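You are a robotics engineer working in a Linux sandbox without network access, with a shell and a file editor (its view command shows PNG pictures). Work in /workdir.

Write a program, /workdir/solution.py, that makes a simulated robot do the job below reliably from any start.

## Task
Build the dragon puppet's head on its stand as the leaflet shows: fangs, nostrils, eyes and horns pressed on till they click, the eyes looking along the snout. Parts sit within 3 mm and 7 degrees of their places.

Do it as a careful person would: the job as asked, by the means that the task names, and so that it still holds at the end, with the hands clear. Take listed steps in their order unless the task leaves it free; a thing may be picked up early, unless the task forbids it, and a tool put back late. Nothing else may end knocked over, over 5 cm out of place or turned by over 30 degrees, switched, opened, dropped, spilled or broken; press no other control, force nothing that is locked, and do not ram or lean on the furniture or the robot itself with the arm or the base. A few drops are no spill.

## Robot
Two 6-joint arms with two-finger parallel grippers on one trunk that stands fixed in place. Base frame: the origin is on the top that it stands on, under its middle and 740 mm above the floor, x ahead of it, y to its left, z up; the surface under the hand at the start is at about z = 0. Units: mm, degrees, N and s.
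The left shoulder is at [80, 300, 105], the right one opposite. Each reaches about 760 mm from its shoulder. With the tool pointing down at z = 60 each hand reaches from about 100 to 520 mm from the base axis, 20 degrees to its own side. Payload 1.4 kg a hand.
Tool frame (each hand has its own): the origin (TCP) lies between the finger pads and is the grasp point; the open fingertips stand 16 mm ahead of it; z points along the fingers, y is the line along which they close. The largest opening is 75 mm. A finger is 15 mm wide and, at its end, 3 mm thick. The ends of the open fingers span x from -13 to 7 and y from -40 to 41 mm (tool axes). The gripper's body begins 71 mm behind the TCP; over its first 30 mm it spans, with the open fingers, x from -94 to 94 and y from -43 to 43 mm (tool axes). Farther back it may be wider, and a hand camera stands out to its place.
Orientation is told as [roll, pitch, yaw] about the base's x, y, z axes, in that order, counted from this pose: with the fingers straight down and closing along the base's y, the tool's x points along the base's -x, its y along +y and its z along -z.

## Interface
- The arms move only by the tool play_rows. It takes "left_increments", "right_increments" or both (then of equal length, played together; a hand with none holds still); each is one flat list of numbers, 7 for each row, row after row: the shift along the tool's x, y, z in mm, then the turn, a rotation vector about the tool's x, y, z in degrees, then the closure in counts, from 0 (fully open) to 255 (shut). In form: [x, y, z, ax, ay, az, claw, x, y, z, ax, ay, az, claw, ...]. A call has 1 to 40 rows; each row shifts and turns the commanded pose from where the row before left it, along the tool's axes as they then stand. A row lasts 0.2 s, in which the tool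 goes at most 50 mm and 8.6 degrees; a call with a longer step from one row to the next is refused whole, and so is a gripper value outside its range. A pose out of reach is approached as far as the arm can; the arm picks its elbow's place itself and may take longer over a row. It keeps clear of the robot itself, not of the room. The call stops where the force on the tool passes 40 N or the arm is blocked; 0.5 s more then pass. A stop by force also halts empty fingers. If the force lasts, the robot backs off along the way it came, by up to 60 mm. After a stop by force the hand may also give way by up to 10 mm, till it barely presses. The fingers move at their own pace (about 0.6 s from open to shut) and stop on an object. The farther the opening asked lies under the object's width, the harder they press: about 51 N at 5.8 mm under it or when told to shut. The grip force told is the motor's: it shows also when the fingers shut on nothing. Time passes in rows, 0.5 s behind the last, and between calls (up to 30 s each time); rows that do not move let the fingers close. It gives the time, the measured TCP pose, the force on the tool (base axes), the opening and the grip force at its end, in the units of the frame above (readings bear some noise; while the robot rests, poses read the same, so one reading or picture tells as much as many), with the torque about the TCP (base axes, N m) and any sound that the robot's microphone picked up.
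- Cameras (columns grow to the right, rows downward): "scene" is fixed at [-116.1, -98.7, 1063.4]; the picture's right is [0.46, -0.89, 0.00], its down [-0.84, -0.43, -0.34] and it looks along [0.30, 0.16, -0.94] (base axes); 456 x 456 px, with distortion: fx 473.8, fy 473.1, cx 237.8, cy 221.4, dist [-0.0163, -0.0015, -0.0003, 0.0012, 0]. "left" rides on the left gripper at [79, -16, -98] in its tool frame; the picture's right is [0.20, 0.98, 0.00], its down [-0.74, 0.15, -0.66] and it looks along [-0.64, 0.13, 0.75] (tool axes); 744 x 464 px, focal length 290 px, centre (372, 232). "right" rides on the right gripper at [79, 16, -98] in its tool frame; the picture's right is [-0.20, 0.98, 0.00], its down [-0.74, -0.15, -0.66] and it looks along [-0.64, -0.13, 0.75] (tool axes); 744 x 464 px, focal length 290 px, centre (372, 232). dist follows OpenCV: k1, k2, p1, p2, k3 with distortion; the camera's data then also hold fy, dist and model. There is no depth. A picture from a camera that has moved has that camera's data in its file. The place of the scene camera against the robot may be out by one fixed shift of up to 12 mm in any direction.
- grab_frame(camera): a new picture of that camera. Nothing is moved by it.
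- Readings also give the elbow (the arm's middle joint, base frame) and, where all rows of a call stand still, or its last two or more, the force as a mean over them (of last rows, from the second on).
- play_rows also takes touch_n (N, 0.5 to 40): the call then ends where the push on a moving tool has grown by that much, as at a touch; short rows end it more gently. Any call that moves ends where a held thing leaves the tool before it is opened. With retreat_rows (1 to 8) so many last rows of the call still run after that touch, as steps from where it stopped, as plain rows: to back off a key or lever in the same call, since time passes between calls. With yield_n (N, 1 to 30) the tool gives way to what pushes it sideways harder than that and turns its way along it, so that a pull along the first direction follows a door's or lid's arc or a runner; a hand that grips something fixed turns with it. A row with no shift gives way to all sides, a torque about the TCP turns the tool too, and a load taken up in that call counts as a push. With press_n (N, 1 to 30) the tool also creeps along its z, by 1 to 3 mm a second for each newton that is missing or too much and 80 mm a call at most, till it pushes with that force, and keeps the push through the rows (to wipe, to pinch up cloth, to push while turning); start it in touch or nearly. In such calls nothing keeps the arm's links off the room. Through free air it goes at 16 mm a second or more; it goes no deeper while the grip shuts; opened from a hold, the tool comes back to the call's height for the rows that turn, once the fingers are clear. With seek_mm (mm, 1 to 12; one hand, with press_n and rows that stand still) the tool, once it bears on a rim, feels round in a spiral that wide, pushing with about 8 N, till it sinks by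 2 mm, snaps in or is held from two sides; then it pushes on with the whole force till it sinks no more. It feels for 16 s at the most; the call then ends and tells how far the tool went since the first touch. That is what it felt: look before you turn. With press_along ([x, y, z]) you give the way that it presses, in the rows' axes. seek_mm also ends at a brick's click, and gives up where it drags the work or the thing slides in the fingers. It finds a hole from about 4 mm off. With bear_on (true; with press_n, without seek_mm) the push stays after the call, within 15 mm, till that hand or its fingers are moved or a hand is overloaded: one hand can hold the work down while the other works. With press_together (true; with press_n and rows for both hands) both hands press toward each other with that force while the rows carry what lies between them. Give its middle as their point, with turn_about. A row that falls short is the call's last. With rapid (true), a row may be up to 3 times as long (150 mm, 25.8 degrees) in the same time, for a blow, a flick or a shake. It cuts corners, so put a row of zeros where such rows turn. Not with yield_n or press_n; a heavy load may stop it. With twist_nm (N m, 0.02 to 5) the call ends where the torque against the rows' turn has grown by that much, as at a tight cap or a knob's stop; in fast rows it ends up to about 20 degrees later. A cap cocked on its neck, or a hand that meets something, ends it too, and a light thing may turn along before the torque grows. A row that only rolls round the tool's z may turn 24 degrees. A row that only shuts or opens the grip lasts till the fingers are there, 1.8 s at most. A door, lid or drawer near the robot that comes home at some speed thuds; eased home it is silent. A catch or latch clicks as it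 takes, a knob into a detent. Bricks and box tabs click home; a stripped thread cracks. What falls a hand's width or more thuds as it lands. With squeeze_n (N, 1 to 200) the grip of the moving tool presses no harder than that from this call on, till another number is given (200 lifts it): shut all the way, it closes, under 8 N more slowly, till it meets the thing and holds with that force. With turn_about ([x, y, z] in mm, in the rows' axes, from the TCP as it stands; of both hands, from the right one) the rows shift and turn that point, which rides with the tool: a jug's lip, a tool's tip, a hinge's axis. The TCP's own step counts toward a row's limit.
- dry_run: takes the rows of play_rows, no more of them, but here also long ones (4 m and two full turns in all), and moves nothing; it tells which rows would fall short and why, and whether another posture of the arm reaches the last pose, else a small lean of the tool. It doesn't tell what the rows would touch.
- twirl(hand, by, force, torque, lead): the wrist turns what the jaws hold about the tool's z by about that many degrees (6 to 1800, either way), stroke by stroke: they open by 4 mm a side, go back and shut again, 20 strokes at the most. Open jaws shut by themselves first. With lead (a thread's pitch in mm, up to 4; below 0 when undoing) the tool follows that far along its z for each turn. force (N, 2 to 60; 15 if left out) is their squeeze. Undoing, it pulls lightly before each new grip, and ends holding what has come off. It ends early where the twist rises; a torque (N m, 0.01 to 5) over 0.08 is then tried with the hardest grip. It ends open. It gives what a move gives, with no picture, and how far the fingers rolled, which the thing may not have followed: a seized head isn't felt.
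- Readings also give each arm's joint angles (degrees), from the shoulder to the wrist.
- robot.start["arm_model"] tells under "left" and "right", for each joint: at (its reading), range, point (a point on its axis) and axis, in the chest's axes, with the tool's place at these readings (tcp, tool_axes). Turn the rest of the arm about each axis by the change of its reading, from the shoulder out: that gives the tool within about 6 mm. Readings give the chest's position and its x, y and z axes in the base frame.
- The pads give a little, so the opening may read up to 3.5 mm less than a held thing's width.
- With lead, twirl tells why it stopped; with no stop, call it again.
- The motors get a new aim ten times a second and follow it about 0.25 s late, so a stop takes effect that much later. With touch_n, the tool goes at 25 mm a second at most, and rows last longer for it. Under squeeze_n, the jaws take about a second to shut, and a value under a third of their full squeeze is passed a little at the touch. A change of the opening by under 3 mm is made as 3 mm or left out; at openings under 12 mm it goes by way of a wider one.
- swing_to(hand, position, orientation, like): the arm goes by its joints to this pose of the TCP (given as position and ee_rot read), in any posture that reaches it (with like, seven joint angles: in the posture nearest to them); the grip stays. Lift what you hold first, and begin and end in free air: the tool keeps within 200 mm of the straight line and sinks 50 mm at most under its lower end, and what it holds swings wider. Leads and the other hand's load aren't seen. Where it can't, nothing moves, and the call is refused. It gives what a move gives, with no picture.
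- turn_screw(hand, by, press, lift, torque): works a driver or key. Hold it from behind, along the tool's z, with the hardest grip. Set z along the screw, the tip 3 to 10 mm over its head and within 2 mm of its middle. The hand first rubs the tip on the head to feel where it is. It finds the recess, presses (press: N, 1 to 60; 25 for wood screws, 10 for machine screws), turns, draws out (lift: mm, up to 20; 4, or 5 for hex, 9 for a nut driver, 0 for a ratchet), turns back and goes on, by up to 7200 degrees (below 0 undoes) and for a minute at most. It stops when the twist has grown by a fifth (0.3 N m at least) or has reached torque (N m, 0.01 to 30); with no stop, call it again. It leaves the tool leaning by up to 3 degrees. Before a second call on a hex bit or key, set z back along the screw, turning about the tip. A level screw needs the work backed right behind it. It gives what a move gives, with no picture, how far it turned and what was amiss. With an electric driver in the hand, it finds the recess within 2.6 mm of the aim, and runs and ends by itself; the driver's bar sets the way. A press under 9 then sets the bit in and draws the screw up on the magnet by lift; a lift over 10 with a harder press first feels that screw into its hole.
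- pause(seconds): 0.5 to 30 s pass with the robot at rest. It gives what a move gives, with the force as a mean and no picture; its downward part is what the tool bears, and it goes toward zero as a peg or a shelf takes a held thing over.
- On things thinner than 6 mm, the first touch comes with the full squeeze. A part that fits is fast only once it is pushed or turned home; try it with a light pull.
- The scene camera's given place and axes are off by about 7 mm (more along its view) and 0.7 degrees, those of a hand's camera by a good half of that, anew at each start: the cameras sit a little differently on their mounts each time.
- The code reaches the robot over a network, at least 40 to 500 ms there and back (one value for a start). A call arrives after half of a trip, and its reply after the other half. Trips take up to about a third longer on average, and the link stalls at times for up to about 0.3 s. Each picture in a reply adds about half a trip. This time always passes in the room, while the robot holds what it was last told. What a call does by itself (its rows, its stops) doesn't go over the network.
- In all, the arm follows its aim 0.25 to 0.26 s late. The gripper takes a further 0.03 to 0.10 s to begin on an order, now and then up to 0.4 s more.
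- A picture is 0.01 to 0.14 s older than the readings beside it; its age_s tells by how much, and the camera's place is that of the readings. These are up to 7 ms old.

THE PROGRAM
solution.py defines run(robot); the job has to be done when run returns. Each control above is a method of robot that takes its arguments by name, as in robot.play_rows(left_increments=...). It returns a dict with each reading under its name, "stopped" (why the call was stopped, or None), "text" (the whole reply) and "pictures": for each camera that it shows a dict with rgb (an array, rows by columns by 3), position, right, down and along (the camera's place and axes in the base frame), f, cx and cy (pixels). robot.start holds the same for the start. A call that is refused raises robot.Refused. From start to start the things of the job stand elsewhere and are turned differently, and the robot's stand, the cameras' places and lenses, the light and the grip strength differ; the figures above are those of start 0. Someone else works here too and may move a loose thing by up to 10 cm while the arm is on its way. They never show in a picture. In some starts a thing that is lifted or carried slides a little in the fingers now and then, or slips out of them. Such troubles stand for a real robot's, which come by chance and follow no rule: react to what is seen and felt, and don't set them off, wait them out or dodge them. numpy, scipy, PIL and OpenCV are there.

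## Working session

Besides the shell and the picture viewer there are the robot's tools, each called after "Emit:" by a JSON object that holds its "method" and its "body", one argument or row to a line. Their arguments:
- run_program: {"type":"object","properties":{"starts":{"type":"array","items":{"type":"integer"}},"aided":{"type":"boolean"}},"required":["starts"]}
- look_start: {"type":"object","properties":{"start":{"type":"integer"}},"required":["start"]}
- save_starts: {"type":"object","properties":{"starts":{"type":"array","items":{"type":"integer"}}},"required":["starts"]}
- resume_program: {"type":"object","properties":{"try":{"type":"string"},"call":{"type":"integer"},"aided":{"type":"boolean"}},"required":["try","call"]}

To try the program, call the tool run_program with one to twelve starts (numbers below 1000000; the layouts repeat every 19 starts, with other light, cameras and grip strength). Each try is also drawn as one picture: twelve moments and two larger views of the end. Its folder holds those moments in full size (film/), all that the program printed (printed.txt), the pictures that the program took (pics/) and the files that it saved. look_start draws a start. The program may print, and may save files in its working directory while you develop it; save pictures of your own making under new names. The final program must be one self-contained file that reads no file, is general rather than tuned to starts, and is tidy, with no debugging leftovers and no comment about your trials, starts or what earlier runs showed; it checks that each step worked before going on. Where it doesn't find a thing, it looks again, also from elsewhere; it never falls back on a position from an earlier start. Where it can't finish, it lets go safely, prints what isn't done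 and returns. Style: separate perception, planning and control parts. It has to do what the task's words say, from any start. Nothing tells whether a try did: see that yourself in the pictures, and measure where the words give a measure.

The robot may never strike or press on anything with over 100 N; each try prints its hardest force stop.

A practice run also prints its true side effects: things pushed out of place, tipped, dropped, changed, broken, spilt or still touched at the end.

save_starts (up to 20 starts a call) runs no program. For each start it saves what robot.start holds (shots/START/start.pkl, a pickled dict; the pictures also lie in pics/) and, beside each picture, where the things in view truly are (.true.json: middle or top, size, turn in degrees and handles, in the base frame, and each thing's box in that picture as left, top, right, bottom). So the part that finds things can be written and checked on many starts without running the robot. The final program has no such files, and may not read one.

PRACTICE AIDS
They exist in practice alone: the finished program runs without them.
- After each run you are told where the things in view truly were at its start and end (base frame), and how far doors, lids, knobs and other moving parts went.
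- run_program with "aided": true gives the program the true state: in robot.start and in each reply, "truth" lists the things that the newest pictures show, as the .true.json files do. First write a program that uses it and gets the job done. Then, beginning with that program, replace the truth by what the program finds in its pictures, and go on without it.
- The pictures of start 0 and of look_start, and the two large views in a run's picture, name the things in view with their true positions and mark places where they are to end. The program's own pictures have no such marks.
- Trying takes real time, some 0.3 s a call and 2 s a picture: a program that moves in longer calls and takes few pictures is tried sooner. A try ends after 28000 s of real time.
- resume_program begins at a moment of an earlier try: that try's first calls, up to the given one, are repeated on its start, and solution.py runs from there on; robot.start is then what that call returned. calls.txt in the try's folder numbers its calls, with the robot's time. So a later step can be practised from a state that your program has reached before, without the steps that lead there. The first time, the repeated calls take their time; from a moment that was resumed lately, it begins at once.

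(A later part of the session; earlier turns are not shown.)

View /workdir/runs/039_start1997/film.png

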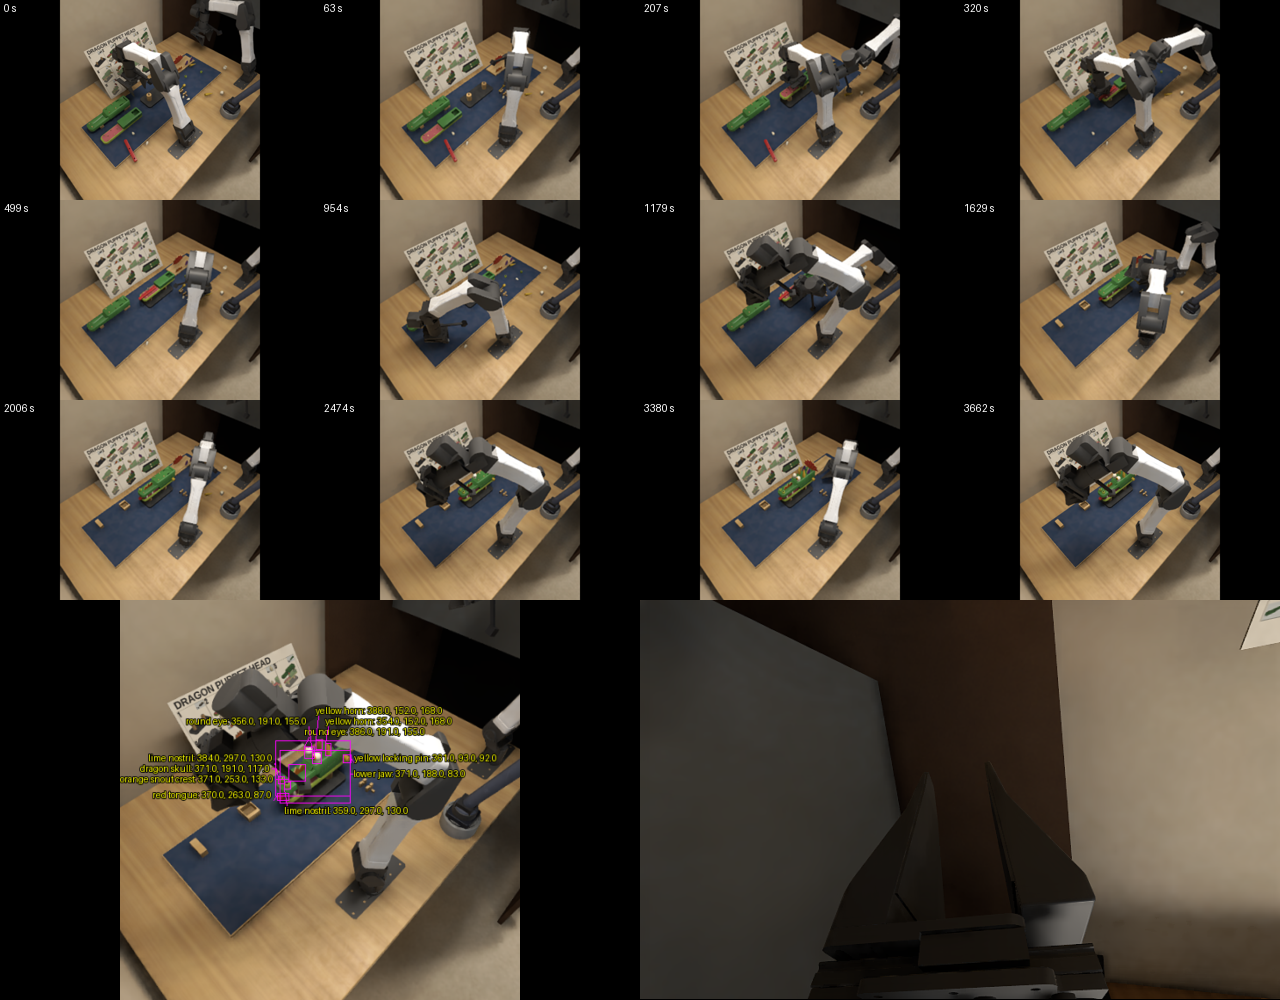

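View /workdir/runs/039_start2012/film.png

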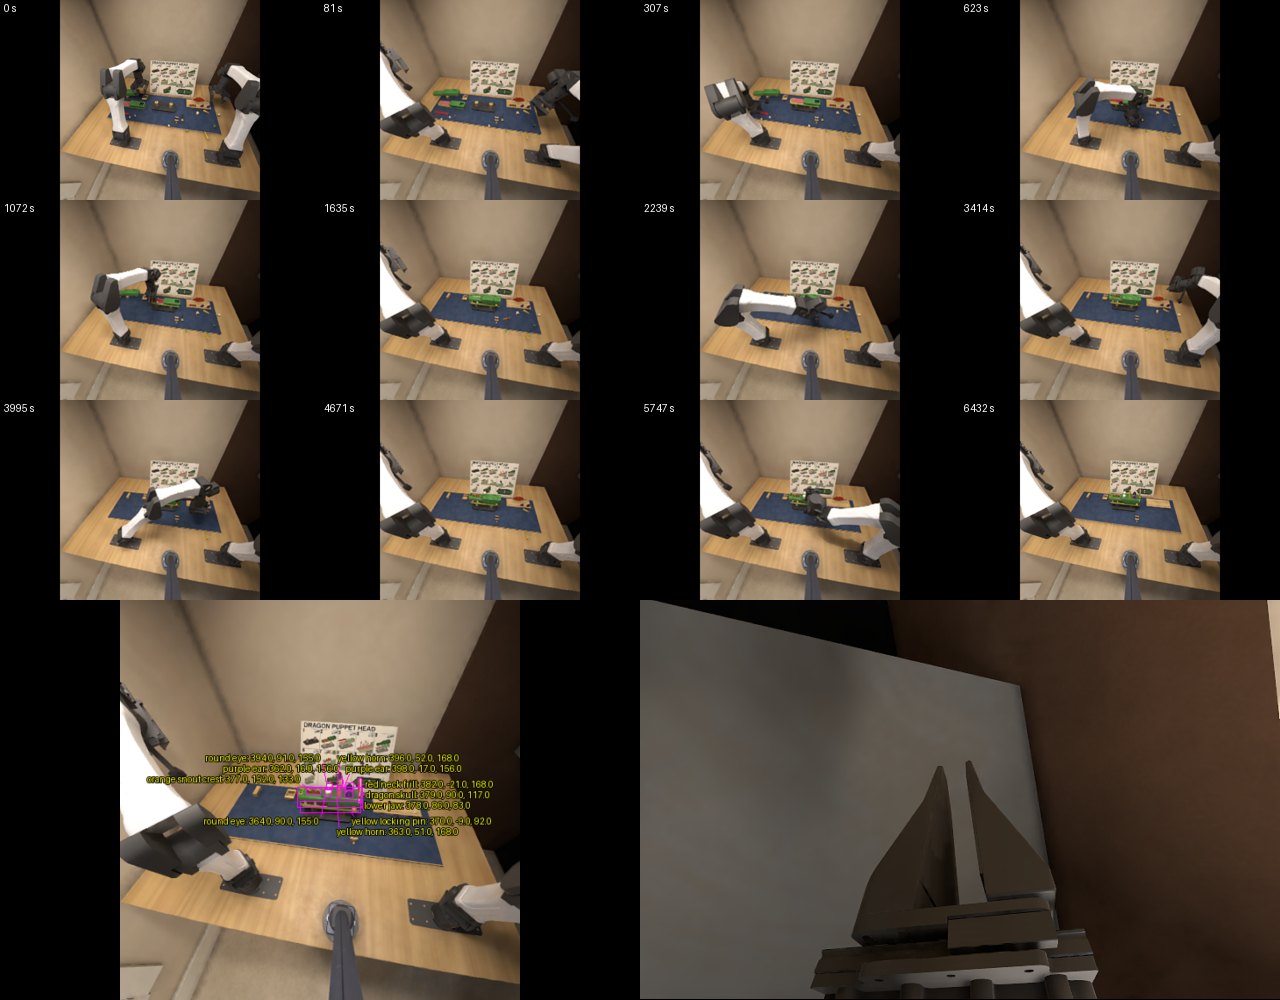

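```bash
cd /workdir && wc -l src/* && cat src/i_job.py
```

```text
   227 src/a_geometry.py
   149 src/b_solids.py
   258 src/c_kit.py
   412 src/d_fitting.py
   255 src/d_search.py
   508 src/e_world.py
   313 src/f_space.py
   474 src/g_grasping.py
   198 src/h_control.py
   726 src/i_job.py
  3520 total


# ======================================================================
# Control: moves that go by what the cameras see
# ======================================================================

def folded(heading):
    """The joint angles of an arm that is folded up and turned outward by some degrees."""
    return np.array([-heading, -15.0, 70.0, 70.0, 90.0, 0.0])


class Hands:
    """Both arms at work in the world."""

    def __init__(self, robot):
        self.rig, self.world = Rig(robot), World(robot.start)
        self.arms = self.rig.arms

    def other(self, arm):
        return self.arms[OTHER[arm.side]]

    def space(self, arm, without=()):
        return self.world.space(arm.side, self.other(arm), without)

    def tool(self, arm):
        return self.world.tool(arm).pose()

    def look(self, arm):
        return self.world.hand_view(self.rig.picture(arm.side), arm, self.other(arm))

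    def load(self, arm):
        held = self.world.held[arm.side]
        return load_balls(SHAPES[held.kind], held.in_hand()) if held else NO_LOAD

    @contextlib.contextmanager
    def attempt(self, arm, tool):
        """Remembers a tool pose if what is tried at it goes wrong, so that another is chosen next."""
        try:
            yield
        except Trouble:
            self.world.mishaps[arm.side].append(tool)
            raise

    def travel(self, arm, goal, room=ROOMY):
        for more in (0, 8, 14):
            with contextlib.suppress(OutOfReach):
                path = high_path(self.space(arm), arm.joints, goal, arm.opening, self.load(arm), room + more)
                return arm.follow(path)
        raise NoWay(f"the {arm.side} arm does not get there")

    def travel_to(self, arm, tool):
        self.travel(arm, self.world.errors[arm.side].joints_for(tool))

    def glide(self, arm, corners, within=None, step=3.0):
        """Takes the tool in straight lines through some poses. In free air it can settle within so many mm."""
        corners = [self.tool(arm)] + corners
        path = self.world.tool(arm).readings_for(np.array([
            blend(a, b, share) for a, b in zip(corners, corners[1:])
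            for share in np.linspace(0, 1, int(max(gap(a, b)[0], 3 * gap(a, b)[1]) / step) + 2)[1:]]))
        if path[:, 2].min() < min(JOINT_LOW[2] - 3, arm.joints[2] - 1):
            raise OutOfReach(f"the {arm.side} arm would have to stretch too far")
        arm.glide(path, free=within is not None)
        if within:
            arm.settle(path[-1], within)

    def park(self, arm, room=ROOMY):
        """Folds an arm up, turned as far outward as there is room for."""
        options = np.array([folded(heading) for heading in range(50, -1, -10)])
        if stretch(options, arm.joints).min() > 20:
            gaps = self.space(arm).clearance(options, arm.opening, self.load(arm))
            self.travel(arm, options[np.argmax(np.minimum(gaps, 24))], room)

    def disentangle(self):
        """Parks both arms, whichever can go first. One that finds no way edges into more room."""
        for arm in 2 * list(self.arms.values()):
            try:
                self.park(arm)
            except Trouble:
                with contextlib.suppress(Trouble):
                    arm.follow([arm.joints, way_out(self.space(arm), arm.joints, arm.opening, self.load(arm))])

    def tour(self, stops, room=ROOMY):
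        """Takes a picture at each of the postures that can be got to, one arm after the other."""
        views = []
        for side, arm in self.arms.items():
            left = [joints for whose, joints in stops if whose == side]
            if left:
                self.park(self.other(arm), room)
            while left:
                with contextlib.suppress(NoWay, Blocked):
                    self.travel(arm, left.pop(int(np.argmin(stretch(np.array(left), arm.joints)))), room)
                    views.append(self.look(arm))
        if not views:
            raise Trouble("no place to look from")
        return views

    def study(self, arm, body, count, views):
        """More views of a body, from where they tell most."""
        self.park(self.other(arm))
        postures = telling_views(self.space(arm), arm.opening, body, [], self.world.things(), count, views)
        return self.tour([(arm.side, joints) for joints in postures])

    def back_out(self, arm, opening, squeeze=200):
        """Opens the fingers and draws them back."""
        self.world.held[arm.side] = None
        try:
            arm.grip(opening, squeeze)
        except Blocked:
            arm.grip(opening)
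        arm.friction.doubt(0.5)
        self.glide(arm, [self.tool(arm) @ pose(None, -STANDOFF * Z)])

    def let_go(self, arm, spare=np.inf):
        """Relaxes an arm and opens its fingers, by spare at most. A plate tips easily, so it is let go gently."""
        held = self.world.held[arm.side]
        arm.relax(arm.joints)
        if held.kind in PLATES:
            arm.grip(0, 2)
        self.back_out(arm, min(held.grip.openings, held.grip.widths + spare), 2 if held.kind in PLATES else 200)

    def close_on(self, arm, body, start, grip, views, squeeze=200):
        """Grips a part as if its pose were start, looking again on the way there. Gives its pose in the hand."""
        world, as_if = self.world, inverse(body.pose()) @ start

        def tool_at(back):
            part = shifted(body.pose() @ as_if, max(world.settling(body), -0.5) * Z)
            return part @ grip.tools @ pose(None, -back * Z)

        arm.grip(grip.openings)
        backs = STANDOFF + np.arange(0, 50, 8)
        postures = world.errors[arm.side].joints_for(np.array([tool_at(back) for back in backs]))
        room = np.minimum(self.space(arm).clearance(postures, arm.opening), 10)
        best = np.argmax(np.where(reachable(postures, 1), room, -np.inf))
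        self.travel(arm, postures[best])
        try:
            for stages, within in (((backs[best], 12), 1.0), ((12, 0), 0.5), ((0,), 0.4)):
                views = views + [self.look(arm)]
                found = world.fit(views, [body])
                if not body.seat and gone(found, views[-1], body):
                    raise Trouble(f"the {body.kind} is no longer there")
                if len(stages) > 1 or gap(self.tool(arm), tool_at(0))[0] > 0.7:
                    self.glide(arm, [tool_at(back) for back in stages], within)
            in_hand = inverse(self.tool(arm)) @ body.pose() @ as_if
            arm.grip(0, squeeze)
            if not arm.holds(grip.widths):
                raise Trouble(f"the {body.kind} is not in the grip")
        except Trouble:
            self.back_out(arm, grip.openings)
            raise
        return in_hand

    def take_hold(self, arm, body, start, grip, views):
        self.world.take(arm.side, body, Held(body.kind, self.close_on(arm, body, start, grip, views), grip))

    def draw_out(self, arm):
        """Draws the plate just gripped out of its slot in short steps, or lets go of it there.

        It binds if the fingers twist it, so wherever it sticks the hand turns the way that the plate urges it.
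        """
        held, start = self.world.held[arm.side], self.tool(arm)
        across, twist, angle = unit(np.cross(start[:3, 1], Z)), 0.0, 0.0
        for _ in range(10):
            tool = turned_about(self.tool(arm), turn(angle * across), self.tool(arm)[:3, 3])
            self.glide(arm, [tool, shifted(tool, 6 * Z)])
            if (self.tool(arm) - start)[2, 3] > SHOULDERS[held.kind] + 1:
                return
            twist, sticks = arm.moment @ across + 0.3 * twist, (self.tool(arm) - tool)[2, 3] < 2.5
            angle = sticks * np.clip(3 * twist + 2 * np.sign(twist), -6, 6)
        self.world.loose.append(loose_body(held.kind, self.tool(arm) @ held.in_hand()))
        self.let_go(arm)
        raise Trouble(f"the {held.kind} does not come out of its slot")

    def lift(self, arm, slotted):
        """Lifts the part just gripped clear of what it lay on or stood in."""
        clear = self.tool(arm)[2, 3] + 22
        if slotted:
            self.draw_out(arm)
        self.glide(arm, [shifted(self.tool(arm), (clear - self.tool(arm)[2, 3]) * Z)])
        arm.friction.doubt(0.5)

    def set_down(self, arm, goal):
        """Puts the held part on the mat or the table."""
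        world, held = self.world, self.world.held[arm.side]

        def tool_at(height):
            return shifted(goal, height * Z) @ inverse(held.in_hand())

        self.travel_to(arm, tool_at(20))
        world.fit([self.look(arm)], [])
        self.glide(arm, [tool_at(5)], 1.0)
        self.glide(arm, [tool_at(-2.5)], step=1.5)
        world.loose.append(loose_body(held.kind, fallen(held.kind, self.tool(arm) @ held.in_hand())))
        self.let_go(arm)

    def nudge(self, body, side, tool, shift):
        """Sweeps a part along with shut fingers."""
        arm, on_part = self.arms[side], inverse(body.pose()) @ tool
        self.park(self.other(arm))
        arm.grip(0)
        self.travel_to(arm, shifted(tool, STANDOFF * Z))
        body.frame = Frame(body.pose(), Unknown([0.01] * 3 + [2.0] * 3))
        try:
            for height in (8, 0):
                self.world.fit([self.look(arm)], [body])
                self.glide(arm, [shifted(body.pose() @ on_part, height * Z)], 0.6)
            self.glide(arm, [shifted(body.pose() @ on_part, shift)], step=1.5)
            body.frame = loose_body(body.kind, shifted(body.pose(), 0.9 * shift)).frame
        finally:
            self.glide(arm, [shifted(self.tool(arm), STANDOFF * Z)])

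    def observe(self, helper, part, anchors, views, onward):
        """Takes the free hand's camera to where it tells most about the part in the other hand.

        That hand has to stay free to go on to the tool pose onward.
        """
        world, arm, space = self.world, self.other(helper), self.space(helper)
        later = ToolFrame(world.errors[arm.side], world.errors[arm.side].joints_for(onward), 0.0)
        space = Space(space.errors, space.bodies + arm_bodies(later, arm.opening))
        around = world.things() + arm_bodies(world.tool(arm), arm.opening) + [part]
        for joints in telling_views(space, helper.opening, part, anchors, around, 4, views, 28):
            with contextlib.suppress(NoWay):
                self.travel(helper, joints)
                if arm.may_go(later.joints):
                    return
        if not arm.may_go(later.joints):
            raise OutOfReach(f"the {arm.side} arm cannot go on")

    def hand_over(self, arm, goal, grip):
        """Holds a part out for the other hand, which takes it in the given grip."""
        world, taker = self.world, self.other(arm)
        self.travel_to(arm, goal @ inverse(world.held[arm.side].in_hand()))
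        views = [self.look(arm)]
        part = views[0].loads[0]
        self.observe(taker, part, [], views, self.tool(arm))
        views.append(self.look(taker))
        world.find_load(arm.side, views, [])
        self.take_hold(taker, part, part.pose(), grip, views)
        self.let_go(arm)

    @contextlib.contextmanager
    def pushing(self, arm, point, way, to_go=0.0):
        """Gives a function that sets how hard the arm pushes at a point along a way, and tells how far that has gone.

        Afterwards the arm is at ease, about to_go farther along the way than it was. It does not go back by much
        more than the push has strained it, as it would pull on a part that has slid in the fingers.
        """
        start = self.tool(arm)
        on_tool = apply(inverse(start), point)
        at_ease = self.world.tool(arm).readings_for(shifted(start, to_go * way)[None])[0]

        def push(force):
            chain = self.world.tool(arm).chain()
            arm.push(arm.joints, pushing_aims(chain, apply(self.tool(arm), on_tool), force * way))
            return (apply(self.tool(arm), on_tool) - point) @ way

        try:
            yield push
        finally:
            arm.relax(arm.joints)
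            arm.relax(arm.joints + (at_ease - arm.joints) / max(1, *arm.short_of(at_ease) / [2.0, 0.8]))

    @contextlib.contextmanager
    def bearing_on(self, arm, base, spots, way, force):
        """Pushes on one of some spots of a base with shut fingers. Spots and way are told in its axes."""
        way = base.pose()[:3, :3] @ way
        tool, spot = plan_poke(self.space(arm), apply(base.pose(), spots), way, force)
        with self.attempt(arm, tool):
            tool, spot = inverse(base.pose()) @ tool, apply(inverse(base.pose()), spot)
            arm.grip(0)
            self.travel_to(arm, shifted(base.pose() @ tool, -STANDOFF * way))
            self.world.fit([self.look(arm)], [base])
            try:
                self.glide(arm, [shifted(base.pose() @ tool, -4 * way)], 1.0)
                self.glide(arm, [shifted(base.pose() @ tool, 2 * way)], step=2)
                with self.pushing(arm, apply(base.pose(), spot), way) as push:
                    push(force)
                    yield
            finally:
                self.glide(arm, [shifted(self.tool(arm), -STANDOFF * way)])


class Fitting:
    """The putting of a held part into its seat. Its goal is one of the poses in which it is at home there."""

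    def __init__(self, hands, arm, seat, goal):
        self.hands, self.world, self.arm, self.seat = hands, hands.world, arm, seat
        self.helper, self.base, self.held = hands.other(arm), hands.world.base(seat), hands.world.held[arm.side]
        self.symmetry, self.views = inverse(goal) @ self.place(), []

    def place(self):
        return self.world.seat_pose(self.seat)

    def tool_at(self, height, aside=0 * Z):
        return self.place() @ pose(None, height * Z + aside) @ inverse(self.held.in_hand() @ self.symmetry)

    def offset(self):
        """The part's pose as told from its seat."""
        return inverse(self.place()) @ self.hands.tool(self.arm) @ self.held.in_hand() @ self.symmetry

    def height(self):
        return self.offset()[2, 3]

    def clicked(self):
        return self.hands.rig.clicked

    def engaged(self):
        """Whether the part is so far in that it stays when it is let go."""
        is_in = -3.5 < self.height() < min(self.seat.depth - 1.5, 8) and norm(self.offset()[:2, 3]) < 3.5
        return is_in or self.clicked()

    def look(self, *arms):
        views = [self.hands.look(arm) for arm in arms]
        for view in views:
            view.focus = self.world.focus_on(self.seat)
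        return views

    def approach(self):
        """Brings the part over its seat, and the other hand's camera to where it sees both."""
        hands, world = self.hands, self.world
        hands.travel_to(self.arm, self.tool_at(self.seat.depth + APPROACH))
< truncated lines 332-407 >
...             self.wiggle(self.height() - 5)
                self.measure()

    def turn_true(self):
        """Spins an eye on its peg till it looks along the snout, or sets a plate upright in its slot."""
        for _ in range(3):
            if abs(turn_vector(self.offset())[0 if self.seat.kind in PLATES else 2]) > 1.5:
                self.hands.glide(self.arm, [self.tool_at(self.height())], step=2)

    def press(self):
        """Presses the part home, harder and harder, while the other hand keeps the head from tipping or keeps away.

        A part that twice bears the hardest push without a sound was home before.
        """
        hands, clicks, spots = self.hands, self.seat.clicks, self.world.holding_spots(self.seat)
        with contextlib.ExitStack() as stack:
            if clicks and len(spots):
                stack.enter_context(hands.bearing_on(self.helper, self.base, spots, -Z, HOLD_DOWN))
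            else:
                with contextlib.suppress(NoWay):
                    hands.park(self.helper)
            point, to_go = apply(hands.tool(self.arm) @ self.held.in_hand(), self.held.pivot), max(self.height(), 0)
            push = stack.enter_context(hands.pushing(self.arm, point, -self.place()[:3, 2], min(to_go, 4.0)))
            for force in (7, 12, 17, 22, 27, 31, 34) if clicks else (5, 8) if len(spots) else (6, 10, 14, 18):
                sunk = push(force) - to_go
                if self.clicked() or sunk > (3 + 0.7 * force if clicks else 0.25 * force):
                    return
            self.world.silent_presses += 1
            hands.rig.clicked = clicks and self.world.silent_presses > 1 and to_go < 3


# ======================================================================
# The job
# ======================================================================

# After so many seconds the robot stops trying.
PATIENCE = 8000.0
# A calculation that has no solution spoils a step like any other trouble.
SETBACKS = (Trouble, ValueError)


class Builder(Hands):
    """Puts the head together, step by step."""

    def sweep(self, cells, distances, times, most, obstacles=()):
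        """Views that show each of the cells several times."""
        for arm in self.arms.values():
            self.park(arm, 22)
        spaces = {side: self.space(arm) for side, arm in self.arms.items()}
        return self.tour(covering_views(spaces, cells.reshape(-1, 3), distances, times, most, 26, obstacles), 22)

    def comb(self, cells, distances, times, most):
        """Looks for the missing parts among the cells that a function gives for a spacing."""
        world = self.world
        world.search(self.sweep(world.open_cells(cells(25)), distances, times, most, world.things()), cells(4))

    def survey(self):
        world = self.world
        try:
            world.place_mat([world.scene_view(self.rig.robot.start["pictures"]["scene"])])
        except Trouble:
            for arm in self.arms.values():
                self.travel(arm, folded(0))
            world.place_mat([world.scene_view(self.rig.picture("scene")), *map(self.look, self.arms.values())])
        world.take_in(self.sweep(world.cells(-250, 190, -540, 541, 35), (230, 330), 4, 22))
        if world.missing():
            self.comb(world.on_table, (190, 300), 3, 24)

    def seek(self, kind):
        """Looks for a kind where a part was last seen or lost, and then on the head, the table and the stand's foot."""
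        world = self.world
        while world.trails and not world.lying(kind):
            self.comb(functools.partial(world.round_about, world.trails.pop()), (170, 260), 4, 7)
        for distances in ((190, 300), (160, 240), (220, 330)):
            if world.built and not world.lying(kind):
                self.comb(functools.partial(world.over_stand, 200.0), (140, 220), 4, 6)
            if not world.lying(kind):
                self.comb(world.on_table, distances, 3, 28)
            if world.built and not world.lying(kind):
                self.comb(functools.partial(world.over_stand, 24.0), (140, 220), 4, 6)
            if not world.lying(kind):
                world.mirages.clear()
        if not world.lying(kind):
            raise NotFound(f"no {kind} is in sight")

    def inspect(self, arm, body):
        """Looks at a loose part from near by. Gives the part as found anew, and the views."""
        views = []
        for count, least in ((3, 0.16), (2, 0.23), (2, 0.3)):
            views += self.study(arm, body, count, views)
            body = self.world.review(body, views, least)
            if body.sure and body.merit > 0.33:
                break
        return body, views

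    def fetch(self, seat):
        """Picks up a part for a seat."""
        world = self.world
        self.seek(seat.kind)
        cost, side, body = min(((*CarryPlanner(world, seat, body).outlook(), body) for body in world.lying(seat.kind)),
                               key=lambda option: option[0])
        body, views = self.inspect(self.arms[side], body)
        if body.kind != seat.kind:
            return
        planner = CarryPlanner(world, seat, body)
        try:
            carry = planner.plan()
        except NoGrip:
            return self.nudge(body, *planner.plan_nudge())
        arm = self.arms[carry.side]
        body.frame = loose_body(body.kind, body.pose(), 5.0, 3.0).frame
        self.park(self.other(arm))
        with self.attempt(arm, carry.start @ carry.grip.tools):
            self.take_hold(arm, body, carry.start, carry.grip, views)
            self.lift(arm, body.kind in PLATES and carry.start[2, 2] > 0.9)
        world.held[arm.side].carry = carry

    def deliver(self, arm, seat):
        """Takes the held part to its seat, or to where it can be gripped better."""
        world, held = self.world, self.world.held[arm.side]
        before = held.in_hand()
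        world.find_load(arm.side, [self.look(arm)], [])
        if not held.carry or (np.array(gap(before, held.in_hand())) > 4).any():
            meant, held.carry = held.carry, CarryPlanner(world, seat, side=arm.side).plan()
            if meant and meant.to != held.carry.to:
                world.mishaps[arm.side].append(meant.goal @ meant.grip.tools)
        carry, held.carry, held.tries = held.carry, None, held.tries + 1
        self.park(self.other(arm))
        with self.attempt(arm, carry.goal @ inverse(held.in_hand())):
            if carry.to == "ground":
                return self.set_down(arm, carry.goal)
            if carry.to == "hand":
                return self.hand_over(arm, carry.goal, carry.onward)
            fitting, self.rig.clicked = Fitting(self, arm, seat, carry.goal), False
            fitting.approach()
            fitting.insert()
        self.finish(fitting, leverage(world.tool(arm).chain(), fitting.place()) < 0.55)

    def regrip(self, body):
        """Takes hold of a part that sits on its seat, to set it right and press it home."""
        world, seat, self.rig.clicked = self.world, body.seat, body.home
        if body.kind == "eye" and not body.home:
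            self.check_gaze(body, [])
        carry = CarryPlanner(world, seat, body).plan_press()
        arm = self.arms[carry.side]
        body.frame = loose_body(body.kind, carry.start, 1.0, 1.5).frame
        self.park(self.other(arm))
        try:
            with self.attempt(arm, carry.start @ carry.grip.tools):
                self.take_hold(arm, body, carry.start, carry.grip, [])
        except Trouble:
            self.verify(arm, body)
            raise
        self.finish(Fitting(self, arm, seat, carry.goal), True)

    def finish(self, fitting, suited):
        """Presses a part home if it needs that and the grip is suited, lets go of it and looks how it sits."""
        world, seat, arm = self.world, fitting.seat, fitting.arm
        try:
            if fitting.height() > 8:
                fitting.lower()
            if seat.kind in ("eye",) + PLATES and fitting.engaged():
                fitting.turn_true()
            if seat.kind == "pin":
                fitting.work_in()
            elif suited and fitting.engaged() and (not fitting.clicked() if seat.clicks else fitting.height() > 1.8):
                world.mishaps[arm.side].append(self.tool(arm))
                fitting.press()
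        except OutOfReach:
            self.park(fitting.helper)
        finally:
            body = world.set_on(seat)
            try:
                self.let_go(arm, 8.0 if seat.clicks else np.inf)
            finally:
                body.home = fitting.clicked()
        if not world.check(body, [self.look(arm), self.look(fitting.helper)]) and not body.home:
            self.verify(arm, body)

    def nearer_arm(self, body):
        return min(self.arms.values(), key=lambda arm: norm(arm_base(arm.side) - body.centre()))

    def check_gaze(self, eye, views):
        """Finds which way an eye on the head looks, with more views till its iris shows."""
        for arm in [self.nearer_arm(eye), self.other(self.nearer_arm(eye))] * 2:
            if views and self.world.find_gaze(eye, views):
                return
            views = views + self.study(arm, eye, 2, views)

    def verify(self, arm, body):
        """Looks closely at a part on the head. If it is not there, it is wanted again."""
        views = []
        for _ in range(2):
            body.frame = self.world.seated(body.seat, 1.0, 1.0)
            views += self.study(arm, body, 2, views)
            if self.world.check(body, views):
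                return
        self.world.forget(body)

    def bed_down(self, end):
        """Pushes on the front end of the head (1) or its rear end (-1), to get that down on its post."""
        top = self.world.bases()[-1]
        for arm in (self.nearer_arm(top), self.other(self.nearer_arm(top))):
            with contextlib.suppress(NoWay):
                self.park(self.other(arm))
                with self.bearing_on(arm, top, HOLDS[top.kind, -end], -Z, HOLD_DOWN):
                    return

    def relocate(self):
        """Finds the stand anew, and pushes the head down on it while one of its ends shows raised."""
        for _ in range(3):
            self.world.refit_stand(self.sweep(self.world.over_stand(60.0, 25), (190, 280), 3, 6))
            if not self.world.raised_end():
                return
            self.comes_off(self.bed_down, self.world.raised_end())

    def advance(self, seat):
        """Does the next thing that a seat needs."""
        self.notice_losses()
        holders = [arm for arm in self.arms.values() if self.world.held[arm.side]]
        if holders:
            return self.deliver(holders[0], seat)
        if self.world.head_astray():
            self.relocate()
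        if self.world.on_seat(seat):
            self.regrip(self.world.on_seat(seat))
        else:
            self.fetch(seat)

    def notice_losses(self):
        for side, arm in self.arms.items():
            held = self.world.held[side]
            if held and not arm.holds(held.grip.widths):
                self.world.lose(side, self.tool(arm)[:3, 3])
                arm.grip(held.grip.openings)

    def comes_off(self, step, *arguments):
        """Runs a step and tells whether it came off. Arms that have jammed each other are sorted out."""
        try:
            step(*arguments)
        except NotFound:
            raise
        except SETBACKS as trouble:
            print(f"Trying anew: {trouble}.")
            if isinstance(trouble, (NoWay, OutOfReach)):
                self.disentangle()
            return False
        return True

    def mount(self, seat):
        self.world.mishaps.clear()
        self.world.silent_presses = 0
        for _ in range(24):
            if self.rig.time > PATIENCE:
                raise Trouble("the job takes too long")
            self.comes_off(self.advance, seat)
            if self.world.done(seat):
                return
        raise Trouble(f"the {seat.kind} is not in place")

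    def straighten(self, skull):
        """Pinches the snout lightly where it ought to be, which swings the skull into line with the jaw."""
        goal = self.world.seat_pose(skull.seat)
        side, grip = plan_pinch(self.world, skull, goal)
        arm = self.arms[side]
        self.park(self.other(arm))
        with self.attempt(arm, goal @ grip.tools):
            self.close_on(arm, skull, goal, grip, [], 6)
            self.back_out(arm, grip.openings, 6)
        self.world.mishaps[side].append(goal @ grip.tools)

    def view_head(self):
        return self.sweep(np.array([body.centre() for body in self.world.built]), (150, 230), 3, 6)

    def review_head(self):
        """Looks at the head from all round, and closely at parts that may have left their places."""
        world, views = self.world, self.view_head()
        world.fit(views, world.bases())
        if world.head_astray() or world.raised_end():
            self.relocate()
            views = self.view_head()
        skull = next(body for body in world.built if body.kind == "skull")
        for allowed in (1.7, 1.9, 2.1):
            if abs(world.find_swing(skull, views)) < allowed:
                break
            self.comes_off(self.straighten, skull)
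            views = self.view_head()
        for body in world.doubtful(views):
            if not (world.check(body, views) and body.home):
                self.verify(self.nearer_arm(body), body)
        for eye in [body for body in world.built if body.kind == "eye"]:
            self.check_gaze(eye, views)
        if world.raised_end():
            raise Trouble("the head does not sit down on the stand")

    def leave(self):
        """Puts down what the hands still hold and takes them clear of the work."""
        for arm in self.arms.values():
            held = self.world.held[arm.side]
            for _ in range(3):
                with contextlib.suppress(*SETBACKS):
                    self.notice_losses()
                    if self.world.held[arm.side]:
                        seat = next(seat for seat in SEATS if seat.kind == held.kind)
                        self.set_down(arm, CarryPlanner(self.world, seat, side=arm.side).plan_release().goal)
                    self.park(arm)
                    break
        self.disentangle()

    def undone(self):
        return [seat for seat in SEATS if not self.world.done(seat)]

    def build(self):
        self.survey()
        for _ in range(4):
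            for seat in self.undone():
                self.mount(seat)
            if self.comes_off(self.review_head) and not self.undone():
                return
        raise Trouble("the head does not pass the last look")


def run(robot):
    builder = Builder(robot)
    try:
        builder.build()
        print("The head is built.")
    except SETBACKS as trouble:
        undone = ", ".join(seat.kind for seat in builder.undone()) or "the last check"
        print(f"Giving up: {trouble}. Not done: {undone}.")
    builder.leave()
```

```bash
cd /workdir && sed -n 328,412p src/i_job.py
```

```text
    def align(self):
        """Brings the part just over its seat, watched by both hands' cameras."""
        if self.height() < self.seat.depth + HOVER:
            self.withdraw()
        for _ in range(4):
            self.hands.glide(self.arm, [self.tool_at(self.seat.depth + HOVER)], 0.45)
            self.world.fit(self.views + self.look(self.arm, self.helper), [self.base], (4, 2.5, 2))
            if norm(self.offset()[:2, 3]) < 0.7 and norm(turn_vector(self.offset())) < 1.2:
                break

    def has_room(self):
        """Whether the hand can go down with the part, as that now lies in it."""
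        joints = self.world.errors[self.arm.side].joints_for(self.tool_at(2.0))
        return reachable(joints, -1) and self.hands.space(self.arm).clearance(joints, self.arm.opening)[0] > -1.5

    def wiggle(self, height):
        """Rubs the part round about on what it has caught on."""
        turns = np.linspace(0, 4, 33)
        spiral = (1 + 0.8 * turns[:, None]) * (turns_about(Z, 360 * turns) @ X)
        self.hands.glide(self.arm, [self.tool_at(height, aside) for aside in [*spiral, 0 * Z]])

    def lower(self):
        """Lowers the part into its seat as far as it goes with a light push."""
        caught_at = np.inf
        while True:
            before = min(self.height(), self.seat.depth)
            aim = before - 6 if before > 7.5 else -2
            self.hands.glide(self.arm, [self.tool_at(aim)], step=2)
            if self.height() > max(before - 2, 3.2):
                if self.height() > caught_at - 2:
                    return
                caught_at = self.height()
                self.wiggle(caught_at - 5)
            elif aim == -2:
                return

    def withdraw(self):
        self.hands.glide(self.arm, [self.tool_at(self.seat.depth + APPROACH, self.offset()[:3, 3] * [1, 1, 0])])

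    def measure(self):
        """Looks how far the part has got, and searches for it between the fingers if it does not show well."""
        self.views = self.look(self.arm, self.helper)
        found = self.world.fit(self.views, [self.base], (4, 2.5, 2))
        if not self.engaged() or agreement([o for o in found if o.body in o.view.loads]) < 0.15:
            self.world.find_load(self.arm.side, self.views, [self.base])

    def insert(self):
        """Gets the part onto its pegs or into its hole, looking after each try how far it has got."""
        try:
            for _ in range(3):
                if self.height() > self.seat.depth - 1.5 or norm(self.offset()[:2, 3]) > 3.5:
                    self.align()
                if not self.has_room():
                    raise Trouble(f"there is no room for the hand with the {self.seat.kind}")
                self.lower()
                self.measure()
                if self.engaged():
                    return
            raise Trouble(f"the {self.seat.kind} does not go in")
        except Trouble:
            self.withdraw()
            raise

    def work_in(self):
        """Gets a pin's tip into the last of its holes. A hard push from the side would shift the stand."""
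        for _ in range(3):
            if self.height() > 1.2:
                self.wiggle(self.height() - 5)
                self.measure()

    def turn_true(self):
        """Spins an eye on its peg till it looks along the snout, or sets a plate upright in its slot."""
        for _ in range(3):
            if abs(turn_vector(self.offset())[0 if self.seat.kind in PLATES else 2]) > 1.5:
                self.hands.glide(self.arm, [self.tool_at(self.height())], step=2)

    def press(self):
        """Presses the part home, harder and harder, while the other hand keeps the head from tipping or keeps away.

        A part that twice bears the hardest push without a sound was home before.
        """
        hands, clicks, spots = self.hands, self.seat.clicks, self.world.holding_spots(self.seat)
        with contextlib.ExitStack() as stack:
            if clicks and len(spots):
```

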